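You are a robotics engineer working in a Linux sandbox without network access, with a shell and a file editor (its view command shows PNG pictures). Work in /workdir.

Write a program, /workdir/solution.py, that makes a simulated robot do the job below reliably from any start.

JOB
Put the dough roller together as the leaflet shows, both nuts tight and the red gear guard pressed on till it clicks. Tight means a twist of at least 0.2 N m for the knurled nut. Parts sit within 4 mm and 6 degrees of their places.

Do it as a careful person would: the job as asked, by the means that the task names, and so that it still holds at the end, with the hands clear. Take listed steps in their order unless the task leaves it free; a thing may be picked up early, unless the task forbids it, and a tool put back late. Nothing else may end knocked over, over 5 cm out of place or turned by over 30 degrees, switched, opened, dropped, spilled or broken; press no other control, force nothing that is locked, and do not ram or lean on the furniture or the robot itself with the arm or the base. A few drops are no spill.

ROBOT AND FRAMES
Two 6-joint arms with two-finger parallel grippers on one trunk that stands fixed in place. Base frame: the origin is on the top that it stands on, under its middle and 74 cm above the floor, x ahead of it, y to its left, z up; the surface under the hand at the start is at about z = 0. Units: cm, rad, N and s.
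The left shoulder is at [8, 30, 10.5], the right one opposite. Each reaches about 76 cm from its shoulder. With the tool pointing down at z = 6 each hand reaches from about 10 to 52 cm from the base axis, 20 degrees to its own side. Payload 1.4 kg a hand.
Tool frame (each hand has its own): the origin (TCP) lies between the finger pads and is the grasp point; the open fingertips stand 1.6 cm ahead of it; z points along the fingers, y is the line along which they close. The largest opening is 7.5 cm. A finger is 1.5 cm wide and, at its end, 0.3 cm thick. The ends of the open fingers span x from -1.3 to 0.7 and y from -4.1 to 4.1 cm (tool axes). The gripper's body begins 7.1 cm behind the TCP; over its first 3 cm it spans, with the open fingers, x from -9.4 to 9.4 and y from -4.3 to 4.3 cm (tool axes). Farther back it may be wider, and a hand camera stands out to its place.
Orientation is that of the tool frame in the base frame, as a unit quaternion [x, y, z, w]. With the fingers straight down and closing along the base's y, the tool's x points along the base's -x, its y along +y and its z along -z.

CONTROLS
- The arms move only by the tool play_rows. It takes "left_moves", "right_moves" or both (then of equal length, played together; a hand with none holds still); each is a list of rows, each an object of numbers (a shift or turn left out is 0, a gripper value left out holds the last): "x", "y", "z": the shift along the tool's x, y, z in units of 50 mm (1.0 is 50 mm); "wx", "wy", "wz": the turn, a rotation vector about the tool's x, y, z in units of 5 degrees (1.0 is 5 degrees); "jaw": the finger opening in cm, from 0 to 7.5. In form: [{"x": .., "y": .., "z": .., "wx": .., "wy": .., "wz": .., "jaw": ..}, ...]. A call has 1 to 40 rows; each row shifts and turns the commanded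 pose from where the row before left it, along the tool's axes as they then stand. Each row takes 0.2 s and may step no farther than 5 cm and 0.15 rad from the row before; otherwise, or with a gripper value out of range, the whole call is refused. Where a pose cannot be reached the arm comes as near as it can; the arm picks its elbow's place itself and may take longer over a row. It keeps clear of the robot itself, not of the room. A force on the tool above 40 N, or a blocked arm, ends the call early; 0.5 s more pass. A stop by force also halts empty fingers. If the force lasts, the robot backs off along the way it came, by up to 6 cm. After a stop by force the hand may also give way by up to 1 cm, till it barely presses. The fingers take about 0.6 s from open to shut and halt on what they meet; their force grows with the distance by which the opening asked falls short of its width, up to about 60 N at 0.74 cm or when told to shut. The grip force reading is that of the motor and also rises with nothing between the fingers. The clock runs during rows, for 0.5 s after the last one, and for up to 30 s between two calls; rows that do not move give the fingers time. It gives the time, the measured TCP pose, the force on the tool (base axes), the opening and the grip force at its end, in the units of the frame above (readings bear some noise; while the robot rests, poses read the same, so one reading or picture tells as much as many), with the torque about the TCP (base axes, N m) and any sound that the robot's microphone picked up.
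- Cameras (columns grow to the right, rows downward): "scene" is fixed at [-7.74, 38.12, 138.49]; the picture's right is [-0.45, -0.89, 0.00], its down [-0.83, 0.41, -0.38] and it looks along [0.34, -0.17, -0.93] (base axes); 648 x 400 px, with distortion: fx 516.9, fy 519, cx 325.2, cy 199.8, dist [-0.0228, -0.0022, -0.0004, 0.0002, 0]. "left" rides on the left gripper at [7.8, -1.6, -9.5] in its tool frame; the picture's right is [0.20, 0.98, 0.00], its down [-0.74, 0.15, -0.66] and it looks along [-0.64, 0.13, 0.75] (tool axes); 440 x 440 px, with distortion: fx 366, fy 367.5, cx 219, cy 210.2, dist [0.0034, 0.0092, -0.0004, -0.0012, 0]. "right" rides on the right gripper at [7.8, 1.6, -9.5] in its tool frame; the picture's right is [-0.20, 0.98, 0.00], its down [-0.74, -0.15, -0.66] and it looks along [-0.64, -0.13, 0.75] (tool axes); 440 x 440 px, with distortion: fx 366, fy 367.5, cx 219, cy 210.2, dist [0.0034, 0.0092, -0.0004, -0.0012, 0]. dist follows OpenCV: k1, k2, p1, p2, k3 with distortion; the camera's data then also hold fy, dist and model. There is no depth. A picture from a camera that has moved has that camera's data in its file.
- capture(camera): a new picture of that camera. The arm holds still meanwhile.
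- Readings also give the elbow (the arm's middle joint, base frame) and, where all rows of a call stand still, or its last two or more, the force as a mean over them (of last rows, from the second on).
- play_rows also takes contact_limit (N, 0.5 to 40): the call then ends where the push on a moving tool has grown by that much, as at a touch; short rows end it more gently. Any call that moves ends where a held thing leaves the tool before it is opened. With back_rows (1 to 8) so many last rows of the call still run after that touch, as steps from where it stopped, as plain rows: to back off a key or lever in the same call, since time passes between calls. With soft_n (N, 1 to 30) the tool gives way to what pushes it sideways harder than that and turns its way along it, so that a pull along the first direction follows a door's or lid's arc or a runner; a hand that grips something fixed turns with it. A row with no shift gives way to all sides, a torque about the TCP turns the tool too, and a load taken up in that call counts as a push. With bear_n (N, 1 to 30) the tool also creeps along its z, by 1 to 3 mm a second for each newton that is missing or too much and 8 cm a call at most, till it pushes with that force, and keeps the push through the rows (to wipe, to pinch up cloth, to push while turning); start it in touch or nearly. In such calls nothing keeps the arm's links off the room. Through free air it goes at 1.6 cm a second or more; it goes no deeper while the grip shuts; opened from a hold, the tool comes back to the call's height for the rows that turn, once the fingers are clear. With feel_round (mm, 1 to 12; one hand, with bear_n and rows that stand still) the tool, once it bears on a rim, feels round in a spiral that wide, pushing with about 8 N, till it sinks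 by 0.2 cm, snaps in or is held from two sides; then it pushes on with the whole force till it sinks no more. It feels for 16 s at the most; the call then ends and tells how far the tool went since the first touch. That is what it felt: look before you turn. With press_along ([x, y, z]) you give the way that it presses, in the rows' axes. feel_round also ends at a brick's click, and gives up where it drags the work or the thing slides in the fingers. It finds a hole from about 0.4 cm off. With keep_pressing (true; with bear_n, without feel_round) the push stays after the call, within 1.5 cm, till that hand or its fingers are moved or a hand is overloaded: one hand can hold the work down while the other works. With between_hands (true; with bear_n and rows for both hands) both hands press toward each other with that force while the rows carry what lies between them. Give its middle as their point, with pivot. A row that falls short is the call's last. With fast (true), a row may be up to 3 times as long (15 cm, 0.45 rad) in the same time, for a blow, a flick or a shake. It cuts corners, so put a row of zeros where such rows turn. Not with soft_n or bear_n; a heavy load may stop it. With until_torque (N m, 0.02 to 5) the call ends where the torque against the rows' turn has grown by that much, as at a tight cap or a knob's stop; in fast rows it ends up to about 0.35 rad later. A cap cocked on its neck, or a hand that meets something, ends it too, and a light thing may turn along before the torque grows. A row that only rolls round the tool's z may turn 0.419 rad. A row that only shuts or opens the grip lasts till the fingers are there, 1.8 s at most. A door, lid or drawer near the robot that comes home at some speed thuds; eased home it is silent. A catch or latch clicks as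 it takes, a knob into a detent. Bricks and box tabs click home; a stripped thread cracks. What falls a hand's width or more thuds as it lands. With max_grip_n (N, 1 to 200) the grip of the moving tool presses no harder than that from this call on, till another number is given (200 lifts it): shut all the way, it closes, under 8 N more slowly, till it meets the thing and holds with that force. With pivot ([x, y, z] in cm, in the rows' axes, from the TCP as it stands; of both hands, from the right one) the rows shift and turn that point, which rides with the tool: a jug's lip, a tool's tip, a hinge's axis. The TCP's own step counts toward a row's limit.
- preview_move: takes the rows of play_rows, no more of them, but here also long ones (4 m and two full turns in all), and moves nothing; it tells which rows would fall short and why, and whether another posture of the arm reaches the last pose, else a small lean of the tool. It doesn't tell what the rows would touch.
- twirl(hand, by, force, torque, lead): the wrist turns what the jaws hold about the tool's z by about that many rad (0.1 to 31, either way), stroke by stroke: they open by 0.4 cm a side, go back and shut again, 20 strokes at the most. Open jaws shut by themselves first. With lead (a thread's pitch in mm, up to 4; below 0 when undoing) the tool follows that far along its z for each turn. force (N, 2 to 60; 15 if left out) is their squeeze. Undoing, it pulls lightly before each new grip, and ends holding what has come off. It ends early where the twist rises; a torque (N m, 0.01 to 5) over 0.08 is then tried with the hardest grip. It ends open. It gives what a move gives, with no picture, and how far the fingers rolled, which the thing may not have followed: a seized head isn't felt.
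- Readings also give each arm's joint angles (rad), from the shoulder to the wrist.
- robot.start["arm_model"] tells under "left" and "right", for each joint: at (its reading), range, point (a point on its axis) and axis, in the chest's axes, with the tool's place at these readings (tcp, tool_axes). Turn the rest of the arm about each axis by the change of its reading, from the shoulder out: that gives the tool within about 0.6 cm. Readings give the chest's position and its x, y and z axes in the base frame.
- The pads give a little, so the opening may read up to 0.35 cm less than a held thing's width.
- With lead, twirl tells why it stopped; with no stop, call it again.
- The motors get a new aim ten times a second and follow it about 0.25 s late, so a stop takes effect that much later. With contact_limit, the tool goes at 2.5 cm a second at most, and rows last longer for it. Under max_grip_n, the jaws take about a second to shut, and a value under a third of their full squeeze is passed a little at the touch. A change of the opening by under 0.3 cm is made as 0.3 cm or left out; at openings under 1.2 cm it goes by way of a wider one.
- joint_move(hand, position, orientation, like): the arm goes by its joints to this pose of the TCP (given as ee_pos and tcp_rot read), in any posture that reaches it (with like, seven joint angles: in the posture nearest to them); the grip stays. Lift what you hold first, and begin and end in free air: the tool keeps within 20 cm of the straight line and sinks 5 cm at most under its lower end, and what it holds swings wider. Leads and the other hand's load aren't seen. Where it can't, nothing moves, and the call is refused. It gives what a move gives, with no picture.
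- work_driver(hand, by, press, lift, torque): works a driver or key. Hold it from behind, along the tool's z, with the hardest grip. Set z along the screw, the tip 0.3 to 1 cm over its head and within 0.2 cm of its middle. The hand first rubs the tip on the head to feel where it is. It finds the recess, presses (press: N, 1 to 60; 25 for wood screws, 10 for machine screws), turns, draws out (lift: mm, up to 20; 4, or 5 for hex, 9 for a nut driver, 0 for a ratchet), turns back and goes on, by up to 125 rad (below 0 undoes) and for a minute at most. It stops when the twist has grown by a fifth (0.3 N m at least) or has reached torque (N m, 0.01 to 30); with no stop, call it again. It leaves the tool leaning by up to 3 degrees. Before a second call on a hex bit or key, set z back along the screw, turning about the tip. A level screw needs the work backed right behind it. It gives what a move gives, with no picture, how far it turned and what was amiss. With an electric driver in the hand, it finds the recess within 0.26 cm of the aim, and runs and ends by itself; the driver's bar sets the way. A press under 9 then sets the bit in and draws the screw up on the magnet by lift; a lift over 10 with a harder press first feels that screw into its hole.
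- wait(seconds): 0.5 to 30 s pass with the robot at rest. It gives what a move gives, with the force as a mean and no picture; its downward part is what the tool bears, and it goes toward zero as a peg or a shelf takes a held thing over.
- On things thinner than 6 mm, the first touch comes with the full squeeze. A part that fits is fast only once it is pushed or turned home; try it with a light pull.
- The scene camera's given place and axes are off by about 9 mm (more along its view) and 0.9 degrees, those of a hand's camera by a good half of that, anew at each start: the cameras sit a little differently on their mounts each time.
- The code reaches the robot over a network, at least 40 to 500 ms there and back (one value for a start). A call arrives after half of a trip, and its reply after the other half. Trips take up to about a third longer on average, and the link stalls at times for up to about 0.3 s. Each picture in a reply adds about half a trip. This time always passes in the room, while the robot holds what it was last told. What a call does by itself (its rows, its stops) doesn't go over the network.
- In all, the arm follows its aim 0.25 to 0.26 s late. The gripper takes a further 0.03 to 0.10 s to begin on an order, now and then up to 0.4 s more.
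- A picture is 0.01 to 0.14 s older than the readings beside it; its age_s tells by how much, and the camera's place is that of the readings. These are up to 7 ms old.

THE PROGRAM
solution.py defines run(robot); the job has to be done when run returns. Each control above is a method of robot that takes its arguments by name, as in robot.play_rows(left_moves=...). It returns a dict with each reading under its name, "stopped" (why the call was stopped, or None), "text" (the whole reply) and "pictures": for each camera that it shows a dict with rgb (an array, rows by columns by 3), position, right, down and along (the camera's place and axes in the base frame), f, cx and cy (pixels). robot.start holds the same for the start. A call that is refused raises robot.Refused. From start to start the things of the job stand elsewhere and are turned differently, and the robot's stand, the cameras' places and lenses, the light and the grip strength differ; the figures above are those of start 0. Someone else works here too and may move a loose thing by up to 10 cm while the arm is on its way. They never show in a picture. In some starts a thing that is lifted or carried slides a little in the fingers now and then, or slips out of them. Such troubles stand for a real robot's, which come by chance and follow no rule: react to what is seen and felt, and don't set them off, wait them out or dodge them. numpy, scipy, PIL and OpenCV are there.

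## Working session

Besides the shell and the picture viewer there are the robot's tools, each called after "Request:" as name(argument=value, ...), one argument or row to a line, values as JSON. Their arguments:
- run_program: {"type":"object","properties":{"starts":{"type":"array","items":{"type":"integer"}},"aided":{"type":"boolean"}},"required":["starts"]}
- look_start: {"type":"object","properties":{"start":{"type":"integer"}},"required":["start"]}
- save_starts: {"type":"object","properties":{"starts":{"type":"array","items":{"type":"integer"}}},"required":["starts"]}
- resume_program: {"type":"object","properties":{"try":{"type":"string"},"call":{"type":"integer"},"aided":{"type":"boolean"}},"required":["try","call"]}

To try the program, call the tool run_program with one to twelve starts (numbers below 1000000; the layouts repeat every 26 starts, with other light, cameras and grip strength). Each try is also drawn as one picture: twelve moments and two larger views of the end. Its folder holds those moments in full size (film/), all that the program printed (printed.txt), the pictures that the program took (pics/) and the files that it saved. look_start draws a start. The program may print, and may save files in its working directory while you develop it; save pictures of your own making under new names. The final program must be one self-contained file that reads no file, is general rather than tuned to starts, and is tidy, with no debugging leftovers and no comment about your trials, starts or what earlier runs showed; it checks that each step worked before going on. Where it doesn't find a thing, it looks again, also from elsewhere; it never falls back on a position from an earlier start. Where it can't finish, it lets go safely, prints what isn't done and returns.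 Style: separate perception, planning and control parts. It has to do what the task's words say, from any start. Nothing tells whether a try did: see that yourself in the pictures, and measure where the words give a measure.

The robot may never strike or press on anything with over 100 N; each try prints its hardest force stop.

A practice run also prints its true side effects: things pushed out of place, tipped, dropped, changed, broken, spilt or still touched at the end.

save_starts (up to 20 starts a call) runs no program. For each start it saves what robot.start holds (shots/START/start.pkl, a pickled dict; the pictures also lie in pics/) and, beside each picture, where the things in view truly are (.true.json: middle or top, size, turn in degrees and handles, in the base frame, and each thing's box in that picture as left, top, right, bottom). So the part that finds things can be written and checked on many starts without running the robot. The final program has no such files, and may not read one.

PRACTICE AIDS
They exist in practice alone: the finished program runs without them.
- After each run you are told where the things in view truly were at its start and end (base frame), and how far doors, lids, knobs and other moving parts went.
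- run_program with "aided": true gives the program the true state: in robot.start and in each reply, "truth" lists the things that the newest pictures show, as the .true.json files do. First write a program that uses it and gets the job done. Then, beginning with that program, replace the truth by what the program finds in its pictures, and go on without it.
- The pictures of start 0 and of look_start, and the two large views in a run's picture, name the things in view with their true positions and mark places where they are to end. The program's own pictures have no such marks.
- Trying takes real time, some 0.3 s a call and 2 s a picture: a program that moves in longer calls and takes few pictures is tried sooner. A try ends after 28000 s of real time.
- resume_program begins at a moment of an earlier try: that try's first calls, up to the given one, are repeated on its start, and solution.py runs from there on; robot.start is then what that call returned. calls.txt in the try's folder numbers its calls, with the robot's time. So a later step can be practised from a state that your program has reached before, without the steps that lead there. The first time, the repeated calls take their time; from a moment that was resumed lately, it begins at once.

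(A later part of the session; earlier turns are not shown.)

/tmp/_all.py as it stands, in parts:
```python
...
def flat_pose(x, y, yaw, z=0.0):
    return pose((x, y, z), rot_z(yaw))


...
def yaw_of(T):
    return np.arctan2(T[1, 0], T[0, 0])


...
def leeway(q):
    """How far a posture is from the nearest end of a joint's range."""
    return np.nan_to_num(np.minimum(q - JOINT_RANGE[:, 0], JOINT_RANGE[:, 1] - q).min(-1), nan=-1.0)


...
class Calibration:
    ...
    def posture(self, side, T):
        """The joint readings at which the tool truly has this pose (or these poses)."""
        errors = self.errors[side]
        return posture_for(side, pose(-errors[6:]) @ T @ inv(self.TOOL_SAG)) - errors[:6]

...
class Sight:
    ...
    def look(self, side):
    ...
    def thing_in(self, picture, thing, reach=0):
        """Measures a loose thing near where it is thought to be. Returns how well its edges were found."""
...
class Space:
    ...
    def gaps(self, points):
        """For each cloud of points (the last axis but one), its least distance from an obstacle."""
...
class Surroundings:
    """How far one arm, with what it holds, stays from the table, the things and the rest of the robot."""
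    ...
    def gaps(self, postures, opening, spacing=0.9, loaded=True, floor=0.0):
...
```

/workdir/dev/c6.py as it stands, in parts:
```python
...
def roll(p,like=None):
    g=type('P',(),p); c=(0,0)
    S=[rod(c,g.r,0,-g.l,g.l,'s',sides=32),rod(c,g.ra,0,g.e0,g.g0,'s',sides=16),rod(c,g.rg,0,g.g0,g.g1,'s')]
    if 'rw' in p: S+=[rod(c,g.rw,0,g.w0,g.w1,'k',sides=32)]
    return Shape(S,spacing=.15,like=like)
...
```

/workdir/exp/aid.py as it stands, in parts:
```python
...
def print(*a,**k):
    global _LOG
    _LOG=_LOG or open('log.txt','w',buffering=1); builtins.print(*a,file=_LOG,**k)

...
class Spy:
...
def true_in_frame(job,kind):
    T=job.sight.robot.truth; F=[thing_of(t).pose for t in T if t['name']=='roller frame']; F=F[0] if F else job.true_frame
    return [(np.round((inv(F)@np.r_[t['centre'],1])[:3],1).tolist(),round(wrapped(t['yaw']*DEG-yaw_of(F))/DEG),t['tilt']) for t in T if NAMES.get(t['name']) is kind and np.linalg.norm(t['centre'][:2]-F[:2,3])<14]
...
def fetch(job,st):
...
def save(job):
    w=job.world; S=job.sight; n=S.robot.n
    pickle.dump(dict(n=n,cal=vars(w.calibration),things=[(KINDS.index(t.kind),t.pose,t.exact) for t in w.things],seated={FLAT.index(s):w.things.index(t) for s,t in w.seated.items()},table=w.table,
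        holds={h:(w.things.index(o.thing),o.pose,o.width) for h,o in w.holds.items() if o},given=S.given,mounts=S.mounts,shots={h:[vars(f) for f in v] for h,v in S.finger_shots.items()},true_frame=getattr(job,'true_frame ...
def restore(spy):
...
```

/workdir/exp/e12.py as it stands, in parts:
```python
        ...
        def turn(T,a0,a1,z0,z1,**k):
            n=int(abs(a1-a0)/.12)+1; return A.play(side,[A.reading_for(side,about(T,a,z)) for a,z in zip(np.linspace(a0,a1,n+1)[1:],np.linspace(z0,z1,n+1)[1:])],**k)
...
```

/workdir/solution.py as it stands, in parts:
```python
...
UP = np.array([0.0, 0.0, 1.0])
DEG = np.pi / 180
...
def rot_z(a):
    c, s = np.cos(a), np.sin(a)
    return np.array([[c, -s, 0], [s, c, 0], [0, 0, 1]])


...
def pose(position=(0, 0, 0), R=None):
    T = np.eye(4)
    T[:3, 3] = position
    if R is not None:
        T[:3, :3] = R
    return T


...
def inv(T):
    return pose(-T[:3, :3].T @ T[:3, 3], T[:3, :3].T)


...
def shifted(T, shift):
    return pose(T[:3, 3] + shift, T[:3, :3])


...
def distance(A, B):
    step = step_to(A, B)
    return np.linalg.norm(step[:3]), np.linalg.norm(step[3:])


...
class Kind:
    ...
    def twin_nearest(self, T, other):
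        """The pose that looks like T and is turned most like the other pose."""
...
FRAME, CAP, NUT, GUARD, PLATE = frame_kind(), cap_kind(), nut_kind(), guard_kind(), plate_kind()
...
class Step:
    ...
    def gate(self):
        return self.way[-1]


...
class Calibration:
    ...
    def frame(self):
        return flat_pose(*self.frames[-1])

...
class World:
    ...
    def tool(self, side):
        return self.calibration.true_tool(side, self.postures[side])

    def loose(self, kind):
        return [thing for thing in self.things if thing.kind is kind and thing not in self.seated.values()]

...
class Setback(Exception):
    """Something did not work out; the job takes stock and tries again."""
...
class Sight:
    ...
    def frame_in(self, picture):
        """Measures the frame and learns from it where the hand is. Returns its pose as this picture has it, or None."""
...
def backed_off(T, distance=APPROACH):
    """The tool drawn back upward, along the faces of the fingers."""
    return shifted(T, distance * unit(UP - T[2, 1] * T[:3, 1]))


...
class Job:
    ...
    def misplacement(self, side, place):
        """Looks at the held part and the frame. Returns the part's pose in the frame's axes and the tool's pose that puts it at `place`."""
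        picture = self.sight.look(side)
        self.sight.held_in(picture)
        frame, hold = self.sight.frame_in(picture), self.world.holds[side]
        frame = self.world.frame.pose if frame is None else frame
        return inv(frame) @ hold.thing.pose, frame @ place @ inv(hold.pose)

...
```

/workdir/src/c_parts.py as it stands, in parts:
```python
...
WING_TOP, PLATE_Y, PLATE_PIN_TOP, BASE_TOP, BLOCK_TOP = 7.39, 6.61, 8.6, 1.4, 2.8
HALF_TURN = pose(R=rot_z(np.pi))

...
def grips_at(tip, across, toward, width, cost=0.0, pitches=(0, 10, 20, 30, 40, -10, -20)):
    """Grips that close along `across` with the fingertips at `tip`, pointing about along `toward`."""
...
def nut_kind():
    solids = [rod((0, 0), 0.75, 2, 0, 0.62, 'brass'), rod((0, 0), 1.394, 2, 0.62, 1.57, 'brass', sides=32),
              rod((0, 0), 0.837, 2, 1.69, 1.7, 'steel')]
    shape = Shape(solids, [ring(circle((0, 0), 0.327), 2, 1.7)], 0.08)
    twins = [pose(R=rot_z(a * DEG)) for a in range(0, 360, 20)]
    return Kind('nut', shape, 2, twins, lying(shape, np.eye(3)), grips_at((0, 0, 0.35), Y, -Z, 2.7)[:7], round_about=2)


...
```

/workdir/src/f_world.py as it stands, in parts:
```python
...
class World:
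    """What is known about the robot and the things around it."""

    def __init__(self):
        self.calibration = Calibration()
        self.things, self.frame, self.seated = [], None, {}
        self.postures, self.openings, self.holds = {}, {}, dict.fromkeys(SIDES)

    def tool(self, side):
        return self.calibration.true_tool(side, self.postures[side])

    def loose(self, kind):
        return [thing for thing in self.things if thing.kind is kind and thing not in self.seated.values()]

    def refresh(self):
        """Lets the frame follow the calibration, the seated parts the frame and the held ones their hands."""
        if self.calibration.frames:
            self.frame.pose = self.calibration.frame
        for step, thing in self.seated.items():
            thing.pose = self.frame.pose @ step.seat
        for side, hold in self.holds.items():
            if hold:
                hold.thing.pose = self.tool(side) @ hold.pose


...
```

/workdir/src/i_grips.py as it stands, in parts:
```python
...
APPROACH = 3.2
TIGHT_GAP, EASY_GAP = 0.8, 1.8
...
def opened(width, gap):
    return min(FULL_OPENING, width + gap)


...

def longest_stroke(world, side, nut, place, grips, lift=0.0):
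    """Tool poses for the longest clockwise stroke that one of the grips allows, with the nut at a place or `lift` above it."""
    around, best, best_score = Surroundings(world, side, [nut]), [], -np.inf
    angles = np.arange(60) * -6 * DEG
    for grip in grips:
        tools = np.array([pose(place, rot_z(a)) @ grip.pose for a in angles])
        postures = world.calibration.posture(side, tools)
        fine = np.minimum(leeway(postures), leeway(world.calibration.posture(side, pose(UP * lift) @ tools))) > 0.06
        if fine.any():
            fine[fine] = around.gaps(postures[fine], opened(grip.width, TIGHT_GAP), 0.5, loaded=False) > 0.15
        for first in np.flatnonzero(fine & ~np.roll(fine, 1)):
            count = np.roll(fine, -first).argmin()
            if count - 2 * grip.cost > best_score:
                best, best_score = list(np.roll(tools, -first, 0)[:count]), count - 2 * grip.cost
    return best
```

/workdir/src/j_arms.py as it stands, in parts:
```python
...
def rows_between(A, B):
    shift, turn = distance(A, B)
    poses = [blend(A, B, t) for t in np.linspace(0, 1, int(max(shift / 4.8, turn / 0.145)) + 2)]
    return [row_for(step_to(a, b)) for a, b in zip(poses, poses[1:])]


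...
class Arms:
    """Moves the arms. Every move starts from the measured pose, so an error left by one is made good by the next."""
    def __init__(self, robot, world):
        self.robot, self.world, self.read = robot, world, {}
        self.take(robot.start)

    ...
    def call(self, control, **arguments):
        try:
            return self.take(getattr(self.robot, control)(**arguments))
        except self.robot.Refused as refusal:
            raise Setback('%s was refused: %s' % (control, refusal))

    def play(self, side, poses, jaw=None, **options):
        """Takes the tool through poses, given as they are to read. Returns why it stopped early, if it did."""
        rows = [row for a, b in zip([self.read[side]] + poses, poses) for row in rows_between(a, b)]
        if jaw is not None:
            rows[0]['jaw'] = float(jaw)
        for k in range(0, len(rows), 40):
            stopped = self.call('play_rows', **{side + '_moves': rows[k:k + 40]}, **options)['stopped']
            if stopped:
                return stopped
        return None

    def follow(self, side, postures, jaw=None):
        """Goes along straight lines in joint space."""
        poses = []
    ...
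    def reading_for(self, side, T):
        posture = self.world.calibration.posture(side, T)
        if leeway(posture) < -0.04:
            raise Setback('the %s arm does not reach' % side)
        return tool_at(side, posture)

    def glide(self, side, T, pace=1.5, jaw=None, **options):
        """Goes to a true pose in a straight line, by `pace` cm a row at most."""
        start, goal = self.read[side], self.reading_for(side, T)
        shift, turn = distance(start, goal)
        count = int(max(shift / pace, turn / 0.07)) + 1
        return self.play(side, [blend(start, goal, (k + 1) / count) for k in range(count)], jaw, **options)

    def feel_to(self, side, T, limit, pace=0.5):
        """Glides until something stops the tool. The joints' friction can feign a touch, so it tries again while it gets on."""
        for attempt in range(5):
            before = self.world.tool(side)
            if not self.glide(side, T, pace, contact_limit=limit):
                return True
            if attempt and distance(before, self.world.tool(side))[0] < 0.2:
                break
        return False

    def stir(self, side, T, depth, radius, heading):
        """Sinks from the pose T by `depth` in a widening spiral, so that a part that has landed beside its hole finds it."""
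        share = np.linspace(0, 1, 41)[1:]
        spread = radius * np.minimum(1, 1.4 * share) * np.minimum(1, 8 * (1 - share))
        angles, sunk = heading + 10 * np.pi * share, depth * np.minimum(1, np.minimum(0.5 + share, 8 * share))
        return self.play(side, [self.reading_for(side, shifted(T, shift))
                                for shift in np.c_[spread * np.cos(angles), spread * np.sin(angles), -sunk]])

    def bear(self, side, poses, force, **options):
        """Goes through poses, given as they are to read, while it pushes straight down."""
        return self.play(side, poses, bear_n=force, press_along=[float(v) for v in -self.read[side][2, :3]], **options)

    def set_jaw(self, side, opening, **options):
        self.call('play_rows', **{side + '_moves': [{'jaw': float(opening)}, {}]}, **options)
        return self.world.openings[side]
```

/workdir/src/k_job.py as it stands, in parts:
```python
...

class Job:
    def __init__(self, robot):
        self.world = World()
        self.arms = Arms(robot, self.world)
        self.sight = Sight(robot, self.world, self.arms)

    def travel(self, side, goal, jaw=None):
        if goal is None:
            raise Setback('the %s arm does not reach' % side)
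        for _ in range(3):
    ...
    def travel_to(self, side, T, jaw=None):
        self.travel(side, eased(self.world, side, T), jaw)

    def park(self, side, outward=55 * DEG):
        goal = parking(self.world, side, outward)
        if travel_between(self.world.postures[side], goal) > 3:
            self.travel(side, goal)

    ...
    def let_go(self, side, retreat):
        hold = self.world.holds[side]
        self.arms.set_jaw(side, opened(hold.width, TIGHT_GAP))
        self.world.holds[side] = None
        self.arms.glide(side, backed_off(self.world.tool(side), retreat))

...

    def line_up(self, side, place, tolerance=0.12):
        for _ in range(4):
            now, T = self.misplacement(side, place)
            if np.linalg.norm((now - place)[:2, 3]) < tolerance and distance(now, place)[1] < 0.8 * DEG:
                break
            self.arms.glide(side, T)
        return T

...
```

```bash
cd /workdir; grep -v " held " runs/019_start15/log.txt | cut -c1-210 | sed 's/frame \[.*//; s/.press_along.: [^]]*\]//' | head -120
```

```text
  #360 play_rows {'max_grip_n': 200}  [33.6, 36.82, 14.7] F [0.3, -0.6, -0.2] M [-0.01, 0.03, 0.06] o 3.53 
== nut left 0.2 True [  0.16   0.     2.07 179.32   0.   -15.69] # 363
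  #365 thing nut 0.76 [ 31.39  49.33   0.05  -0.47  -0.49 171.95]
  #367 thing nut 0.78 [ 31.32  49.33   0.11  -0.54  -0.65 171.94]
  #369 play_rows {'contact_limit': 12}  [32.9, 49.73, 2.29] F [0.1, 0.4, 0.6] M [0.0, 0.04, 0.04] o 4.51 
== nut left 0.2 True [  0.16   0.     2.07 179.32   0.   -15.69] # 376
  #378 thing nut 0.77 [ 36.05  53.16   0.2    0.6    0.85 -69.05]
  #380 thing nut 0.79 [ 35.95  53.18   0.25   0.83   0.76 -69.05]
  #382 play_rows {'contact_limit': 12}  [37.87, 53.35, 2.75] F [-0.9, 0.7, 1.8] M [-0.01, 0.06, -0.02] o 4.55 
  #387 off [-0.32  0.25  0.35  0.61  1.31  0.64] 
  #389 off [ 0.05 -0.29 -0.01 -0.27 -0.15 -0.58] 
  #391 off [ 0.07 -0.24 -0.03 -0.16 -0.17 -0.54] 
  #393 off [ 0.13  0.05  0.17 -0.62 -0.12 -0.35] 
  #395 play_rows {'bear_n': 2, }  [33.08, 21.88, 15.37] F [0.2, 0.7, 7.3] M [-0.04, 0.09, -0.05] o 2.59 
  #396 off [0.04 0.08 0.59 0.87 0.02 1.06] 
RESULT bear2 0.59 [([-7.1, -2.5, 13.2], -123, 0), ([7.1, -2.5, 13.8], -159, 0)]
  #398 off [ 0.06  0.06 -1.22 -0.05 -0.37  0.99] 
  #400 off [-0.03  0.14  0.33 -0.1   0.03  0.15] 
  #402 play_rows {'bear_n': 2, }  [32.96, 21.63, 16.2] F [-0.5, 0.0, 4.6] M [0.01, 0.08, 0.0] o 2.59 
  #403 off [ 0.3  -0.04  1.43  1.64 -0.66 -0.35] 
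RESULT bear2big 1.43 [([-7.1, -2.5, 13.2], -123, 0), ([7.3, -2.6, 14.7], -160, 2)]
  #405 off [ 0.32 -0.03 -0.41  1.58 -0.61 -0.3 ] 
  #407 off [ 0.21  0.04 -0.29 -0.47  0.47 -0.08] 
  #409 off [ 0.11  0.03 -0.29 -0.39  0.42 -0.07] 
  #411 play_rows {'bear_n': 3, , 'feel_round': 4}  [33.12, 22.09, 15.31] F [0.7, -2.2, 4.1] M [0.06, 0.29, 0.03] o 2.62 {'the left too
: [[1.0, 0.0, 0.0], [0.0, 1.0, 0.0], [0.0, 0.0, 1.0]]
stops so far: 1, the hardest at 40 N
  #412 off [0.05 0.1  0.64 1.19 0.4  0.08] 
RESULT feel 0.64 [([-7.1, -2.5, 13.2], -123, 0), ([7.1, -2.5, 13.8], -159, 0)]
  #414 off [ 0.03  0.05 -0.96 -0.26  0.11 -0.19] 
  #416 play_rows {}  [33.07, 22.04, 15.74] F [-0.5, -0.4, -0.1] M [0.0, -0.04, -0.03] o 2.59 
  #417 off [-0.01  0.03  1.    0.53 -0.13  0.44] 
RESULT light 1.0 [([-7.1, -2.5, 13.2], -123, 0), ([7.0, -2.5, 14.3], -158, 0)]
  #419 off [-0.09 -0.25  0.    0.35 -0.12  0.52] 
  #421 off [0.01 0.13 0.15 0.16 0.09 0.04] 
  #423 play_rows {'bear_n': 2, }  [33.1, 22.23, 16.09] F [-1.5, -0.2, 4.9] M [0.02, 0.03, 0.0] o 2.59 
  #424 off [-0.19  0.01  1.38  1.14  0.05 -0.1 ] 
RESULT bear2 1.38 [([-7.1, -2.5, 13.2], -123, 0), ([6.8, -2.5, 14.7], -159, 1)]
  #426 off [-0.23 -0.09 -0.42  0.34  0.3  -0.19] 
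  #428 off [-0.1   0.08 -0.39 -0.33  0.15 -0.16] 
  #430 play_rows {'bear_n': 2, }  [33.13, 22.03, 15.3] F [1.3, 0.3, 5.4] M [-0.08, 0.55, -0.02] o 2.59 
  #431 off [ 0.06  0.07  0.59  0.16 -0.28  0.57] 
RESULT bear2big 0.59 [([-7.1, -2.5, 13.2], -123, 0), ([7.1, -2.5, 13.8], -158, 0)]
  #433 off [ 0.09  0.11 -0.93 -0.12 -0.62  0.64] 
  #435 off [-0.13  0.    0.08  0.16  0.18 -0.06] 
: [[1.0, 0.0, 0.0], [0.0, 1.0, 0.0], [0.0, 0.0, 1.0]]
stops so far: 1, the hardest at 40 N
  #438 off [ 0.05  0.05  0.59  0.19 -0.36  0.34] 
RESULT feel 0.59 [([-7.1, -2.5, 13.2], -123, 0), ([7.1, -2.5, 13.8], -159, 0)]
  #440 off [ 0.08  0.1  -0.61  0.02 -0.5   0.36] 
  #442 play_rows {}  [33.17, 22.03, 15.82] F [1.2, -0.9, 0.5] M [0.06, 0.03, -0.02] o 2.59 
  #443 off [-0.01  0.07  1.23  0.51 -0.15 -0.24] 
RESULT light 1.23 [([-7.1, -2.5, 13.2], -123, 0), ([7.0, -2.4, 14.5], -159, 0)]
  #445 off [-0.04 -0.05 -0.01  0.31  0.21 -0.28] 
  #447 play_rows {'bear_n': 2, }  [33.43, 22.23, 15.9] F [-1.2, 0.6, 6.3] M [-0.01, 0.06, -0.02] o 2.59 
  #448 off [-0.3   0.35  1.4   1.2  -0.49  0.22] 
RESULT bear2 1.4 [([-7.1, -2.5, 13.2], -123, 0), ([6.7, -2.2, 14.7], -159, 1)]
  #450 off [-0.33  0.25 -0.41  0.44 -0.39  0.2 ] 
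  #452 off [-0.11  0.12 -0.4  -0.34  0.23  0.1 ] 
  #454 play_rows {'bear_n': 2, }  [33.38, 21.91, 15.88] F [-0.2, -0.7, 6.2] M [0.04, 0.11, 0.03] o 2.59 
  #455 off [ 0.1   0.29  1.38  1.17 -0.19 -0.19] 
RESULT bear2big 1.38 [([-7.1, -2.5, 13.2], -123, 0), ([7.1, -2.2, 14.7], -159, 1)]
  #457 off [ 0.09  0.29 -0.42  0.91 -0.11 -0.19] 
  #459 off [-0.05  0.13 -0.4  -0.33  0.16 -0.16] 
  #461 play_rows {'bear_n': 3, , 'feel_round': 4}  [33.41, 21.95, 15.84] F [-0.6, 0.6, 8.0] M [-0.03, 0.12, -0.01] o 2.59 {'the lef
: [[1.0, 0.0, 0.0001], [0.0, 1.0, 0.0001], [-0.0001, -0.0001, 1.0]]
stops so far: 1, the hardest at 40 N
  #462 off [ 0.02  0.25  1.37 -0.35 -1.02  0.39] 
RESULT feel 1.37 [([-7.1, -2.5, 13.2], -123, 0), ([7.0, -2.2, 14.6], -159, 1)]
  #464 off [ 0.01  0.25 -0.42 -0.96 -0.77  0.37] 
  #466 off [-0.04  0.34 -0.38 -1.1  -0.05 -0.25] 
  #468 off [-0.03  0.14 -0.42  0.7   0.34 -0.2 ] 
  #470 play_rows {}  [33.46, 21.93, 15.91] F [-0.5, -0.9, 2.0] M [0.01, 0.02, 0.02] o 2.59 
  #471 off [ 0.01  0.34  1.39  0.44 -0.27  0.07] 
RESULT light 1.39 [([-7.1, -2.5, 13.2], -122, 0), ([7.1, -2.2, 14.7], -159, 0)]
  #473 off [ 0.02  0.45 -0.24 -0.52 -0.04 -0.1 ] 
  #475 off [-0.1   0.25 -0.02 -0.57  0.2  -0.2 ] 
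  #477 off [ 0.1  -0.19  0.1   0.66 -0.11  0.43] 
  #479 off [ 0.08 -0.16  0.01  0.46  0.08 -0.15] 
  #481 play_rows {'bear_n': 2, }  [33.37, 21.99, 15.9] F [-0.1, -0.8, 5.9] M [0.01, 0.08, 0.01] o 2.59 
  #482 off [-0.06  0.31  1.39  1.43 -0.57  0.1 ] 
RESULT bear2 1.39 [([-7.1, -2.5, 13.2], -122, 0), ([7.0, -2.2, 14.7], -159, 1)]
  #484 off [-0.05  0.31 -0.42  1.04 -0.56  0.09] 
  #486 off [-0.15 -0.01 -0.41 -0.92  0.09  0.08] 
  #488 off [ 0.09  0.07 -0.21 -0.59  0.12 -0.06] 
  #490 play_rows {'bear_n': 2, }  [33.13, 21.87, 15.07] F [-0.7, -0.4, 5.6] M [-0.04, 0.01, 0.06] o 2.59 
  #491 off [ 0.06  0.08  0.57  0.75 -0.22  0.26] 
RESULT bear2big 0.57 [([-7.1, -2.5, 13.2], -122, 0), ([7.1, -2.5, 13.8], -159, 0)]
  #493 off [ 0.07  0.06 -1.23 -0.23 -0.5   0.21] 
  #495 play_rows {'bear_n': 3, , 'feel_round': 4}  [33.47, 22.0, 15.8] F [-4.7, 1.4, 5.7] M [-0.07, 0.04, -0.07] o 2.59 {'the left 
: [[1.0, 0.0, 0.0001], [0.0, 1.0, 0.0001], [-0.0001, -0.0001, 1.0]]
stops so far: 1, the hardest at 40 N
  #496 off [-0.11  0.33  1.39  0.53 -0.48 -0.12] 
RESULT feel 1.39 [([-7.1, -2.5, 13.2], -122, 0), ([6.9, -2.2, 14.7], -159, 1)]
  #498 off [-0.11  0.34 -0.42  0.18 -0.07 -0.15] 
  #500 off [-0.07  0.34 -0.41  0.23  0.2  -0.37] 
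  #502 off [ 0.13  0.38 -0.35  0.07  0.34  0.22] 
  #504 off [ 0.08  0.22 -0.17 -0.04  0.45  0.15] 
  #507 play_rows {}  [33.52, 22.0, 15.89] F [-1.6, -0.2, 0.0] M [-0.04, -0.04, 0.0] o 2.59 
  #508 off [-0.05  0.43  1.4   0.84 -0.56  0.32] 
RESULT light 1.4 [([-7.1, -2.5, 13.2], -122, 0), ([7.0, -2.1, 14.7], -159, 1)]
  #510 off [-0.05  0.43 -0.35  0.23 -0.44  0.31] 
  #512 off [-0.12  0.15 -0.17 -0.27 -0.1   0.1 ] 
  #514 play_rows {'bear_n': 2, }  [33.36, 21.79, 15.88] F [0.4, 0.0, 7.5] M [0.01, 0.09, -0.01] o 2.59 
  #515 off [ 0.05  0.33  1.41  1.55 -0.04 -0.13] 
RESULT bear2 1.41 [([-7.1, -2.5, 13.2], -122, 0), ([7.1, -2.2, 14.7], -159, 1)]
  #517 off [ 0.06  0.33 -0.41  1.3   0.08 -0.13] 
  #519 off [ 0.02  0.16 -0.42 -0.11  0.35 -0.2 ] 
  #521 play_rows {'bear_n': 2, }  [33.25, 21.72, 15.88] F [-1.6, 0.0, 5.7] M [0.0, 0.04, -0.04] o 2.59 
  #522 off [ 0.26  0.17  1.38  0.93 -0.87 -0.03] 
RESULT bear2big 1.38 [([-7.1, -2.5, 13.2], -122, 0), ([7.3, -2.3, 14.7], -159, 1)]
  #524 off [ 0.25  0.17 -0.42  0.74 -0.79 -0.03] 
  #526 off [ 0.05 -0.04 -0.37 -0.6   0.01 -0.1 ] 
  #528 play_rows {'bear_n': 3, , 'feel_round': 4}  [33.0, 21.72, 15.03] F [5.8, 0.4, 7.5] M [-0.09, 0.66, -0.01] o 2.62 {'the left 
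: [[1.0, 0.0, 0.0], [0.0, 1.0, 0.0], [0.0, 0.0, 1.0]]
stops so far: 1, the hardest at 40 N
  #529 off [0.05 0.12 0.56 2.31 0.46 0.57] 
RESULT feel 0.56 [([-7.1, -2.5, 13.2], -122, 0), ([7.1, -2.5, 13.8], -159, 0)]
  #531 off [ 0.05  0.05 -1.22  0.82  0.18  0.22] 
  #533 off [ 0.09 -0.94  0.37 -1.2  -0.34 -0.18] 
```

```bash
cd /workdir && cat exp/e12.py | cut -c1-240; grep -v " held " runs/019_start15/log.txt | tail -2 | cut -c1-400; grep -h "felt\|feel_round" runs/019_start15/log.txt | cut -c190-520 | head -4; ls runs/013_start1 runs/013_start13; grep -h -v "^  #" runs/013_start1/printed.txt | cut -c1-200 | head -40
```

```text
def run(robot):
    spy=Spy(robot); job=restore(spy); w=job.world; A=job.arms
    try:
        side='left'; hold=w.holds[side]; st=FLAT[8]
        seat=NUT.twin_nearest(st.seat,inv(w.frame.pose)@hold.thing.pose)
        def look(msg):
            print(msg,end=' '); s=NUT.twin_nearest(st.seat,inv(w.frame.pose)@hold.thing.pose); now,T=job.misplacement(side,s); return now[2,3]-s[2,3],T
        def about(T,a,dz=0):
            c=(T@hold.pose)[:3,3]; return pose(c+UP*dz,rot_z(-a))@shifted(T,-c)
        def span(T):
            a=np.arange(-240,241,5)*DEG; ok=leeway(w.calibration.posture(side,np.array([about(T,x) for x in a])))>.04
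            lo=hi=48
            while lo>0 and ok[lo-1]: lo-=1
            while hi<96 and ok[hi+1]: hi+=1
            return a[lo],a[hi]
        def turn(T,a0,a1,z0,z1,**k):
            n=int(abs(a1-a0)/.12)+1; return A.play(side,[A.reading_for(side,about(T,a,z)) for a,z in zip(np.linspace(a0,a1,n+1)[1:],np.linspace(z0,z1,n+1)[1:])],**k)
        h,T=look('start'); lo,hi=span(shifted(T,UP*1.8)); print('span',lo/DEG,hi/DEG)
        turn(T,0,lo,1.85,1.85); h,T=look('wound'); A.glide(side,shifted(T,UP*1.8)); h,T=look('wound')
        for k in range(3):
            A.stir(side,shifted(T,UP*1.8),1.1,.35,k*2.); h,T=look('stirred')
            if h<1.3: break
            A.glide(side,shifted(T,UP*1.8))
        lo,hi=span(shifted(T,UP*1.4)); print('span',lo/DEG,hi/DEG); spy.loud=True
        A.glide(side,shifted(T,UP*(h-.3)))
        for k in range(3):
            turn(T,hi*k/3,hi*(k+1)/3,h-.4,h-.4); look('turned')
        h,T=look('end'); A.glide(side,shifted(T,UP*(h+.8)),.2); look('pulled'); A.glide(side,shifted(T,UP*h),.2); look('back'); save(job)
    except Exception: print(traceback.format_exc())
RESULT light 0.93 [([-7.1, -2.5, 13.2], -122, 0), ([7.1, -2.4, 14.2], -159, 1)]
{'bear2': [np.float64(0.59), np.float64(1.38), np.float64(1.4), np.float64(1.39), np.float64(1.41), np.float64(1.38)], 'bear2big': [np.float64(1.43), np.float64(0.59), np.float64(1.38), np.float64(0.57), np.float64(1.38), np.float64(0.56)], 'feel': [np.float64(0.64), np.float64(0.59), np.float64(1.37), np.float64(1.39), np.float64(0.56), np.float64(0.58)], 'light': [np.float64(1.0), np.float64(1.2
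o 2.62 {'the left tool went since the first touch': [-0.04, 0.03, -0.13]}
r is held from two sides [33.13, 21.9, 15.16] F [2.9, -0.7, 3.8] M [-0.01, 0.43, -0.03] o 2.59 {'the left tool went since the first touch': [0.17, -0.21, -0.91]}
.01] o 2.59 {'the left tool went since the first touch': [0.07, -0.01, -0.01]}
7] o 2.59 {'the left tool went since the first touch': [0.06, 0.02, -0.01]}
runs/013_start1:
calls.txt
film
film.png
pics
printed.txt
solution.py

runs/013_start13:
calls.txt
film
film.png
pics
printed.txt
solution.py
direct   mean [ 0.1  -0.08 -0.06  0.34  0.08  0.11 -0.29  0.36  0.03] sd [0.07 0.05 0.02 0.11 0.14 0.13 0.05 0.06 0.09]
still    mean [ 0.16 -0.01  0.    0.22  0.13 -0.05 -0.26  0.33 -0.28] sd [0.08 0.04 0.06 0.11 0.22 0.23 0.06 0.1  0.15]
dither   mean [ 0.29 -0.   -0.03  0.19  0.39 -0.22 -0.38  0.35 -0.27] sd [0.09 0.04 0.04 0.11 0.17 0.18 0.16 0.11 0.1 ]
dither2  mean [ 0.35  0.06 -0.09  0.09  0.55 -0.25 -0.42  0.39 -0.3 ] sd [0.04 0.09 0.05 0.21 0.15 0.25 0.16 0.2  0.17]
above    mean [ 0.36  0.18 -0.1  -0.03  0.72 -0.41 -0.27  0.57 -0.4 ] sd [0.05 0.06 0.08 0.18 0.15 0.2  0.1  0.17 0.18]
above+   mean [ 0.48  0.3  -0.2  -0.29  0.93 -0.39 -0.49  0.47 -0.61] sd [0.06 0.04 0.06 0.14 0.18 0.25 0.18 0.17 0.2 ]
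slow     mean [ 0.21  0.01  0.01  0.22  0.66 -0.65  0.24  0.45 -0.21] sd [0.13 0.16 0.15 0.29 0.19 0.27 0.37 0.05 0.29]
[[ 0.02 -0.22  0.19  0.85  0.36 -0.76  0.63  0.88  0.36]
 [ 0.05 -0.2   0.2   0.74  0.45 -0.88  0.68  0.75  0.41]
 [ 0.08 -0.17  0.28  0.74  0.51 -1.12  0.84  0.86  0.39]
 [-0.05 -0.18  0.19  0.73  0.41 -0.86  0.92  0.76  0.4 ]
 [ 0.   -0.14  0.21  0.69  0.3  -0.75  0.68  0.85  0.35]]
[[ 0.05 -0.11  0.23  0.62  0.3  -0.78  0.58  0.81  0.25]
 [-0.01 -0.1   0.25  0.61  0.19 -0.72  0.63  0.81  0.23]
 [-0.02  0.01  0.2   0.47  0.22 -0.63  0.63  0.88  0.12]
 [ 0.02  0.02  0.19  0.41  0.18 -0.55  0.45  0.87  0.13]
 [-0.04 -0.01  0.2   0.43  0.18 -0.61  0.65  0.76  0.1 ]]
[[ 0.   -0.03  0.12  0.32  0.15 -0.4   0.36  0.48  0.  ]
 [ 0.06 -0.04  0.2   0.33  0.32 -0.75  0.54  0.49  0.01]
 [ 0.03 -0.04  0.2   0.35  0.25 -0.68  0.54  0.49  0.03]
 [-0.1  -0.05  0.24  0.38 -0.02 -0.52  0.65  0.5   0.05]
 [-0.07  0.05  0.21  0.25  0.12 -0.58  0.69  0.58 -0.05]]
[-0.06  0.07  0.18  0.23 -0.41  0.1  -0.06  0.63 -0.12]
[-0.06  0.08  0.18  0.21 -0.41  0.1  -0.06  0.62 -0.14]
[-0.06  0.08  0.18  0.21 -0.41  0.1  -0.06  0.62 -0.14]
[-0.06  0.08  0.18  0.21 -0.41  0.1  -0.06  0.62 -0.14]
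[-0.05  0.08  0.19  0.21 -0.39  0.06 -0.04  0.62 -0.14]
[-0.05  0.08  0.19  0.21 -0.39  0.06 -0.04  0.62 -0.14]
```

```bash
cd /workdir && python - <<'EOF'
p='src/j_arms.py'; s=open(p).read()
s=s.replace('''    def play(self, side, poses, jaw=None, **options):
        """Takes the tool through poses, given as they are to read. Returns why it stopped early, if it did."""
        rows = [row for a, b in zip([self.read[side]] + poses, poses) for row in rows_between(a, b)]
''','''    def play(self, side, poses, jaw=None, pressing=False, **options):
        """Takes the tool through poses, given as they are to read. Returns why it stopped early, if it did.
        After `pressing`, the next move starts from the last pose asked, which the tool may not have reached."""
        start = self.asked.pop(side, self.read[side])
        rows = [row for a, b in zip([start] + poses, poses) for row in rows_between(a, b)]
''')
s=s.replace('''                return stopped
        return None
''','''                return stopped
        if pressing:
            self.asked[side] = poses[-1]
        return None
''')
s=s.replace("self.robot, self.world, self.read = robot, world, {}","self.robot, self.world, self.read, self.asked = robot, world, {}, {}")
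open(p,'w').write(s)
EOF
cat > exp/e16.py <<'EOF'
def tap(A,side,top,depth,dither):
    k=np.arange(1,11); r=dither*(1-k/10.); a=k*2*np.pi/4.5
    way=[(0,0,.8)]*2+[(x,y,.8) for x,y in zip(r*np.cos(a),r*np.sin(a))]+[(0,0,z) for z in np.linspace(.8,-depth,9)[1:]]
    return A.play(side,[shifted(top,s) for s in way],pressing=True)
def run(robot):
    spy=Spy(robot); job=restore(spy); w=job.world; A=job.arms; rng=np.random.default_rng(0)
    try:
        side='left'; st=FLAT[8]; nut=min(w.loose(NUT),key=lambda t:distance(t.pose,w.frame.pose@st.seat)[0]); w.seated[st]=nut
        A.set_jaw(side,3.5,max_grip_n=200); A.glide(side,backed_off(w.tool(side)))
        st=FLAT[9]; side,nut,seat=fetch(job,st); hold=w.holds[side]; gate=shifted(seat,st.gate); res={}; save(job)
        for rep in range(5):
            for dither in (0.7,0):
                seat=NUT.twin_nearest(st.seat,inv(w.frame.pose)@nut.pose)@pose(R=rot_z((-15 if rep<3 else 15)*DEG))
                now,T=job.misplacement(side,shifted(seat,st.gate)); top=A.reading_for(side,T); L=[]
                for attempt in range(5):
                    tap(A,side,top,1.25,dither); F=A.reply['left_contact_force']
                    now,T=job.misplacement(side,seat); h=now[2,3]-seat[2,3]; e=(now-seat)[:2,3]; L.append(np.round([*e,h,F[2]],2).tolist())
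                    if h<1.1: break
                    top=shifted(top,(T-w.tool(side))[:3,3]*[1,1,0])
                print('RESULT',dither,L)
                if A.play(side,[shifted(top,UP*z) for z in np.linspace(-1,1,5)]): raise Setback('stuck')
    except Exception: print(traceback.format_exc())
EOF
cat src/*.py exp/aid.py exp/e16.py > solution.py
```

```text
(no output)
```

Request:
resume_program(
  try="017_start15",
  call=359,
  aided=true,
)

```text
start 15: the program ran to its end; ended at 838 s after 33 calls; force stops 0; side effects: roller nut1 is still touched; picture: runs/020_start15/film.png
truly, at the start (base frame, cm): roller frame middle [35.8, 28.1, 6.9], turned -91.0 degrees; short bearing middle [49.6, 18.3, 1.2], turned 85.0 degrees; tall bearing middle [16.2, -3.6, 2.1], turned 177.0 degrees; bearing cap middle [19.5, 15.3, 0.6], turned 4.0 degrees; short bearing middle [27.7, 8.9, 1.2], turned -82.0 degrees; tall bearing middle [22.7, 5.1, 2.1], turned 13.0 degrees; bearing cap middle [23.7, -14.9, 0.6], turned 136.0 degrees; plain roll middle [43.5, 54.8, 4.6], turned -107.0 degrees; handwheel roll middle [52.8, 54.3, 4.6], turned -107.0 degrees; feed plate middle [37.5, -16.9, 0.9], turned 157.0 degrees; feed plate middle [54.1, -6.1, 2.1], turned -76.0 degrees; knurled nut middle [34.4, 53.4, 0.9], turned -3.0 degrees; knurled nut middle [32.7, 48.5, 0.9], turned -89.0 degrees; gear guard middle [19.3, 53.8, 6.0], turned -160.0 degrees; rolling pin middle [66.6, -33.0, 2.8], turned 0.0 degrees; roll rest middle [48.2, 54.4, 2.4], turned -107.0 degrees
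truly, at the end (base frame, cm): roller frame middle [35.8, 28.0, 6.9], turned -91.0 degrees; bearing cap middle [35.8, 36.4, 11.8], turned 90.0 degrees; tall bearing middle [35.7, 22.1, 9.0], turned 89.0 degrees; bearing cap middle [35.7, 22.2, 11.8], turned -90.0 degrees; plain roll middle [35.9, 28.1, 6.1], turned -91.0 degrees; handwheel roll middle [35.8, 30.5, 10.3], turned -90.0 degrees; feed plate middle [37.5, -16.9, 0.9], turned 157.0 degrees; feed plate middle [54.1, -6.1, 2.1], turned -76.0 degrees; knurled nut middle [33.4, 36.4, 13.2], turned 146.0 degrees; knurled nut middle [33.4, 22.1, 15.6], turned 151.0 degrees; gear guard middle [19.3, 53.8, 6.0], turned -160.0 degrees; plate rest middle [47.2, -2.9, 0.6], turned -113.0 degrees; roll rest middle [47.9, 54.1, 2.4], turned -106.0 degrees; leaflet middle [71.3, 15.7, 13.3], turned -86.0 degrees
```

```bash
cd /workdir; grep -v " held \| off " runs/020_start15/log.txt | cut -c1-210 
```

```text
  #360 play_rows {'max_grip_n': 200}  [33.6, 36.82, 14.7] F [0.3, -0.6, -0.2] M [-0.01, 0.03, 0.06] o 3.53 
== nut left 0.2 True [  0.16   0.     2.07 179.32   0.   -15.69] # 363
  #365 thing nut 0.78 [ 31.37  49.34   0.07  -0.21  -0.61 171.95]
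  #367 thing nut 0.78 [ 31.31  49.35   0.11  -0.37  -0.88 171.94]
  #369 play_rows {'contact_limit': 12}  [32.87, 49.84, 2.27] F [0.1, -0.1, 0.6] M [0.0, 0.04, 0.06] o 4.51 
SAVED 373
RESULT 0.7 [[0.16, -0.17, 1.42, 4.8], [0.04, 0.01, 0.61, 1.7]]
RESULT 0 [[0.07, 0.01, 0.93, 0.3]]
RESULT 0.7 [[-0.0, -0.03, 0.67, 1.7]]
RESULT 0 [[-0.0, -0.03, 0.64, -0.7]]
  #391 play_rows {}  [33.27, 21.41, 16.8] F [3.3, 0.4, 1.4] M [0.01, 0.0, 0.0] o 2.55 {'left hand out of reach, approached as far as the arm can': 'row 5 (row 5: joint 4 at its end (1 is at the shoulder); short
Traceback (most recent call last):
  File "solution.py", line 1636, in run
    now,T=job.misplacement(side,shifted(seat,st.gate)); top=A.reading_for(side,T); L=[]
                                                            ~~~~~~~~~~~~~^^^^^^^^
  File "solution.py", line 1378, in reading_for
    raise Setback('the %s arm does not reach' % side)
<run_path>.Setback: the left arm does not reach
```

```bash
cd /workdir
python - <<'EOF'
p='/workdir/src/j_arms.py'; s=open(p).read()
a=s.index("    def stir("); b=s.index("    def bear(")
s=s[:a]+'''    def tap(self, side, T, depth, stir=0.0):
        """Shakes the joints' friction off just above the pose T, then sinks below it by `depth`. With `stir` it goes on
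        in a spiral that wide, so that a part that has landed beside its hole finds it."""
        fading, share = np.linspace(0.9, 0, 10), np.linspace(0, 1, 21 if stir else 1)[1:]
        shifts = [(0, 0, 0.3)] * 2 + [(0.55 * f * np.cos(14 * f), 0.55 * f * np.sin(14 * f), 0.3) for f in fading]
        shifts += [(0, 0, z) for z in np.linspace(0.3, -depth, 8)[1:]]
        shifts += [(stir * min(1, 2 * s, 6 - 6 * s) * np.cos(18 * s), stir * min(1, 2 * s, 6 - 6 * s) * np.sin(18 * s), -depth) for s in share]
        top = self.reading_for(side, T)
        return self.play(side, [shifted(top, shift) for shift in shifts], pressing=True)

'''+s[b:]
open(p,'w').write(s)

p='/workdir/src/i_grips.py'; s=open(p).read()
a=s.index("def longest_stroke")
s=s[:a]+'''def circling(world, side, nut, T, place):
    """The tool's poses round a nut's axis, clockwise from T, and at which of them the arm can be."""
    tools = np.array([pose(place, rot_z(a)) @ shifted(T, -place) for a in np.arange(60) * -6 * DEG])
    postures = world.calibration.posture(side, tools)
    fine = leeway(postures) > 0.05
    if fine.any():
        fine[fine] = Surroundings(world, side, [nut], alone=True).gaps(postures[fine], opened(NUT_WIDTH, TIGHT_GAP), 0.5, loaded=False) > 0.15
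    return tools, fine


def longest_stroke(world, side, nut):
    """The tool's poses, in the nut's place, for the longest clockwise stroke that a grip allows."""
    best, best_score, place = [], -np.inf, nut.pose[:3, 3]
    for grip in NUT.grips:
        tools, fine = circling(world, side, nut, pose(place) @ grip.pose, place)
        for first in np.flatnonzero(fine & ~np.roll(fine, 1)):
            count = np.roll(fine, -first).argmin()
            if count - 2 * grip.cost > best_score:
                best, best_score = list(np.roll(tools, -first, 0)[:count]), count - 2 * grip.cost
    return best
'''
open(p,'w').write(s)
p='/workdir/src/c_parts.py'; s=open(p).read()
s=s.replace("grips_at((0, 0, 0.35), Y, -Z, 2.7)[:7]","grips_at((0, 0, 0.35), Y, -Z, NUT_WIDTH)[:7]").replace("HALF_TURN = pose(R=rot_z(np.pi))","NUT_WIDTH, NUT_PILOT, NUT_PITCH = 2.7, 0.6, 0.1\nHALF_TURN = pose(R=rot_z(np.pi))")
open(p,'w').write(s)

p='/workdir/src/k_job.py'; s=open(p).read()
a=s.index("    def line_up(")
s=s[:a]+'''    def line_up(self, side, place, tolerance=0.3):
        for _ in range(4):
            now, T = self.misplacement(side, place)
            if np.linalg.norm((now - place)[:2, 3]) < tolerance and distance(now, place)[1] < 1.2 * DEG:
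                break
            self.arms.glide(side, T)
        return T

    def sink(self, side, seat, height):
        """Lowers the held part from `height` above its seat into it. Friction leaves the hand off its aim by the same
        amount whenever it comes the same way, so the miss of one try is made good in the next."""
        world, hold = self.world, self.world.holds[side]
        aim = self.line_up(side, shifted(seat, UP * height))
        for attempt in range(16):
            self.arms.tap(side, aim, min(1.3, height + 0.5), 0.6 * (attempt % 3 == 2))
            now, T = self.misplacement(side, seat)
            if SEATED < (now - seat)[2, 3] < height - 0.7:
                self.arms.feel_to(side, shifted(T, -UP * 0.5), 8, 0.4)
                now, T = self.misplacement(side, seat)
            left = (now - seat)[2, 3]
            if left < SEATED:
                return
            if left < height - 0.7:
                height = left + 0.4
                aim = shifted(T, UP * height)
            elif attempt % 3 != 2:
                here, there = hold.thing.pose, T @ hold.pose
                aim = flat_pose(*there[:2, 3], yaw_of(there @ inv(here))) @ shifted(aim, here[:3, 3] * [-1, -1, 0])
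        raise Setback('the %s does not go in' % hold.thing.kind.name)

    def start_nut(self, side, seat, height):
        """Sets the held nut on its stud's smooth tip and gives it its first turn."""
        world, nut = self.world, self.world.holds[side].thing
        self.sink(side, shifted(seat, UP * NUT_PILOT), height - NUT_PILOT)
        tools, fine = circling(world, side, nut, shifted(world.tool(side), -UP * 0.4), (world.frame.pose @ seat)[:3, 3])
        fine[0] = True
        self.arms.through(side, tools[:np.r_[fine, False].argmin()])

    def tighten(self, side, step):
        """Turns a nut down, stroke by stroke, until its twist holds against the hand twice in a row."""
        world, nut, opening = self.world, self.world.seated[step], opened(NUT_WIDTH, TIGHT_GAP + 0.2)
        stroke, height = longest_stroke(world, side, nut), NUT_PILOT
        if len(stroke) < 5:
            raise Setback('no room to turn the nut')
        self.travel_to(side, backed_off(shifted(stroke[0], UP * height), 2.2), opening)
        for _ in range(int(10 * 60 / len(stroke))):
            picture = self.sight.look(side)
            seat = self.sight.frame_as_in(picture) @ step.seat
            nut.pose = shifted(seat, UP * height)
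            if self.sight.thing_in(picture, nut) < 0.4 or np.linalg.norm((nut.pose - seat)[:2, 3]) > 0.6:
                raise Setback('the nut is not on its stud')
            height = np.clip((nut.pose - seat)[2, 3], 0, 1.0)
            tools = [shifted(T, (world.frame.pose @ step.seat)[:3, 3] + UP * height - (stroke[0] @ inv(grip))[:3, 3]) for T in stroke]
'''
open(p,'w').write(s)
EOF
```

```text
(no output)
```

```bash
cd /workdir && python - <<'EOF'
p='/workdir/src/i_grips.py'; s=open(p).read()
s=s.replace('''"""The tool's poses, in the nut's place, for the longest clockwise stroke that a grip allows."""''','''"""The tool's poses, counted from the nut's place, for the longest clockwise stroke that a grip allows."""''')
s=s.replace("best, best_score = list(np.roll(tools, -first, 0)[:count]), count - 2 * grip.cost","best, best_score = pose(-place) @ np.roll(tools, -first, 0)[:count], count - 2 * grip.cost")
open(p,'w').write(s)

p='/workdir/src/j_arms.py'; s=open(p).read()
s=s.replace('''    def feel_to(''','''    def through(self, side, poses, **options):
        return self.play(side, [self.reading_for(side, T) for T in poses], **options)

    def feel_to(''')
a=s.index("    def bear("); b=s.index("    def set_jaw(")
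s=s[:a]+'''    def bear(self, side, force, seconds):
        """Pushes straight down with a force."""
        self.play(side, [self.asked.get(side, self.read[side])] * int(5 * seconds), bear_n=force,
                  press_along=[float(v) for v in -self.read[side][2, :3]])

'''+s[b:]
open(p,'w').write(s)

p='/workdir/src/f_world.py'; s=open(p).read()
s=s.replace("self.things, self.frame, self.seated = [], None, {}","self.things, self.frame, self.seated, self.slack = [], None, {}, {}")
s=s.replace("thing.pose = self.frame.pose @ step.seat","thing.pose = shifted(self.frame.pose @ step.seat, UP * self.slack.get(step, 0))")
s=s.replace('''"""What is known about the robot and the things around it."""''','''"""What is known about the robot and the things around it. `seated` tells which thing each step has put on the frame,
    and `slack` how far those that are not yet fast stand above their seats."""''')
open(p,'w').write(s)

p='/workdir/src/k_job.py'; s=open(p).read()
a=s.index("    def tighten(")
s=s[:a]+'''    def seated_at(self, side, step):
        """Looks at a part that has been put on the frame. Returns its pose in the axes of its seat."""
        world, thing = self.world, self.world.seated[step]
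        picture = self.sight.look(side)
        frame = self.sight.frame_in(picture)
        seat = (world.frame.pose if frame is None else frame) @ step.seat
        thing.pose = shifted(seat, UP * world.slack.get(step, 0))
        if self.sight.thing_in(picture, thing) < 0.4:
            raise Setback('the %s is not to be seen on the frame' % thing.kind.name)
        return inv(seat) @ thing.pose

    def tighten(self, side, step):
        """Turns a nut down, stroke by stroke, until it has reached its seat and its twist stops a stroke at once."""
        world, opening = self.world, opened(NUT_WIDTH, TIGHT_GAP + 0.2)
        nut = world.seated[step]
        stroke = longest_stroke(world, side, nut)
        if len(stroke) < 8:
            raise Setback('no room to turn the nut')
        self.travel_to(side, backed_off(pose(nut.pose[:3, 3]) @ stroke[0], 2.2), opening)
        for _ in range(10 * 60 // len(stroke)):
            self.arms.glide(side, pose(nut.pose[:3, 3]) @ stroke[0])
            world.slack[step] = np.clip(self.seated_at(side, step)[2, 3], 0, NUT_PILOT + 0.2)
            world.refresh()
            tools = pose(nut.pose[:3, 3]) @ stroke
            if abs(self.arms.set_jaw(side, 0, max_grip_n=NUT_SQUEEZE) - NUT_WIDTH) > 0.35:
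                raise Setback('missed the nut on its stud')
            stopped = self.arms.through(side, tools[1:], until_torque=NUT_TWIST)
            reached = np.argmin([distance(T, world.tool(side))[1] for T in tools])
            self.arms.set_jaw(side, opening, max_grip_n=200)
            if stopped and reached < 5 and world.slack[step] < 0.3:
                del world.slack[step]
                self.arms.glide(side, backed_off(world.tool(side)))
                return
            self.arms.through(side, tools[reached::-1])
        raise Setback('the nut does not get tight')
'''
s=s.replace('''class Job:
''','''SEATED = 0.25
NUT_SQUEEZE, NUT_TWIST = 40, 0.33


class Job:
''')
open(p,'w').write(s)
EOF
cat > exp/e14.py <<'EOF'
def twist(job,side,st,torque,n=14):
    w=job.world; A=job.arms; T=w.tool(side); c=(w.frame.pose@st.seat)[:3,3]
    A.play(side,[A.reading_for(side,pose(c,rot_z(-2*DEG*k))@shifted(T,-c)) for k in range(1,n+1)],until_torque=torque); print('twisted',distance(T,w.tool(side))[1]/DEG, A.reply['left_grasp_force'])
def run(robot):
    spy=Spy(robot); job=restore(spy); w=job.world; A=job.arms
    try:
        side='left'; st=FLAT[8]; nut=min(w.loose(NUT),key=lambda t:distance(t.pose,w.frame.pose@st.seat)[0]); w.seated[st]=nut
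        A.set_jaw(side,3.5,max_grip_n=200); A.glide(side,backed_off(w.tool(side)))
        st=FLAT[9]; side,nut,seat=fetch(job,st)
        job.start_nut(side,seat,st.gate[2]); w.seated[st]=nut; w.slack[st]=NUT_PILOT; job.let_go(side,2.2)
        job.tighten(side,st); job.sight.look(side); print('TRUE',true_in_frame(job,NUT)); save(job)
        st=FLAT[10]; side,th,seat=fetch(job,st); save(job); spy.loud=True
        job.line_up(side,shifted(seat,st.way[0])); T=job.line_up(side,shifted(seat,st.gate)); save(job)
        A.tap(side,T,1.3); now,T=job.misplacement(side,seat); print('  TRUE',true_in_frame(job,GUARD))
        for f in (8,16,26):
            A.bear(side,f,2.4); r=A.reply; job.misplacement(side,seat); print('  TRUE',true_in_frame(job,GUARD))
            if r.get('heard'): break
        w.seated[st]=th; job.let_go(side,APPROACH+1); job.sight.look(side); print('  TRUE',true_in_frame(job,GUARD)); spy.loud=False; save(job)
        for st in FLAT[11:]:
            side,th,seat=fetch(job,st); save(job); job.sink(side,seat,st.gate[2])
            w.seated[st]=th; job.let_go(side,APPROACH); job.sight.look(side); print('  TRUE',true_in_frame(job,st.kind))
        job.park('right'); save(job); side='left'; st=FLAT[8]; nut=w.seated[st]; T=pose(nut.pose[:3,3])@longest_stroke(w,side,nut)[0]
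        job.travel_to(side,backed_off(T),3.7); A.glide(side,T); job.sight.look(side); print('TRUE',true_in_frame(job,NUT)); A.set_jaw(side,0)
        for tq in (.2,.3,.4,.6,.8,1.2,2.0): twist(job,side,st,tq); A.call('wait',seconds=.5); print(A.reply['left_wrist_torque']); job.sight.look(side); print('TRUE',true_in_frame(job,NUT))
    except Exception: print(traceback.format_exc())
EOF
cat src/*.py exp/aid.py exp/e14.py > solution.py
```

```text
(no output)
```

Request:
resume_program(
  try="017_start15",
  call=359,
  aided=true,
)

```text
start 15: the program ran to its end; ended at 1217 s after 186 calls; force stops 0; side effects: none; picture: runs/021_start15/film.png
truly, at the start (base frame, cm): roller frame middle [35.8, 28.1, 6.9], turned -91.0 degrees; short bearing middle [49.6, 18.3, 1.2], turned 85.0 degrees; tall bearing middle [16.2, -3.6, 2.1], turned 177.0 degrees; bearing cap middle [19.5, 15.3, 0.6], turned 4.0 degrees; short bearing middle [27.7, 8.9, 1.2], turned -82.0 degrees; tall bearing middle [22.7, 5.1, 2.1], turned 13.0 degrees; bearing cap middle [23.7, -14.9, 0.6], turned 136.0 degrees; plain roll middle [43.5, 54.8, 4.6], turned -107.0 degrees; handwheel roll middle [52.8, 54.3, 4.6], turned -107.0 degrees; feed plate middle [37.5, -16.9, 0.9], turned 157.0 degrees; feed plate middle [54.1, -6.1, 2.1], turned -76.0 degrees; knurled nut middle [34.4, 53.4, 0.9], turned -3.0 degrees; knurled nut middle [32.7, 48.5, 0.9], turned -89.0 degrees; gear guard middle [19.3, 53.8, 6.0], turned -160.0 degrees; rolling pin middle [66.6, -33.0, 2.8], turned 0.0 degrees; roll rest middle [48.2, 54.4, 2.4], turned -107.0 degrees
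truly, at the end (base frame, cm): roller frame middle [35.8, 28.0, 6.9], turned -91.0 degrees; tall bearing middle [35.8, 36.5, 9.0], turned -91.0 degrees; bearing cap middle [35.8, 36.4, 11.8], turned 90.0 degrees; bearing cap middle [35.7, 22.2, 11.8], turned -90.0 degrees; plain roll middle [35.9, 28.1, 6.1], turned -91.0 degrees; handwheel roll middle [35.8, 30.5, 10.3], turned -91.0 degrees; feed plate middle [37.5, -16.9, 0.9], turned 157.0 degrees; feed plate middle [54.1, -6.1, 2.1], turned -76.0 degrees; knurled nut middle [33.4, 36.4, 13.2], turned 146.0 degrees; knurled nut middle [33.2, 22.2, 13.2], turned -177.0 degrees; gear guard middle [35.5, 19.5, 8.7], turned -90.0 degrees; leaflet middle [71.3, 15.7, 13.3], turned -86.0 degrees; plate rest middle [47.2, -2.9, 0.6], turned -113.0 degrees; roll rest middle [47.9, 54.1, 2.4], turned -106.0 degrees
```

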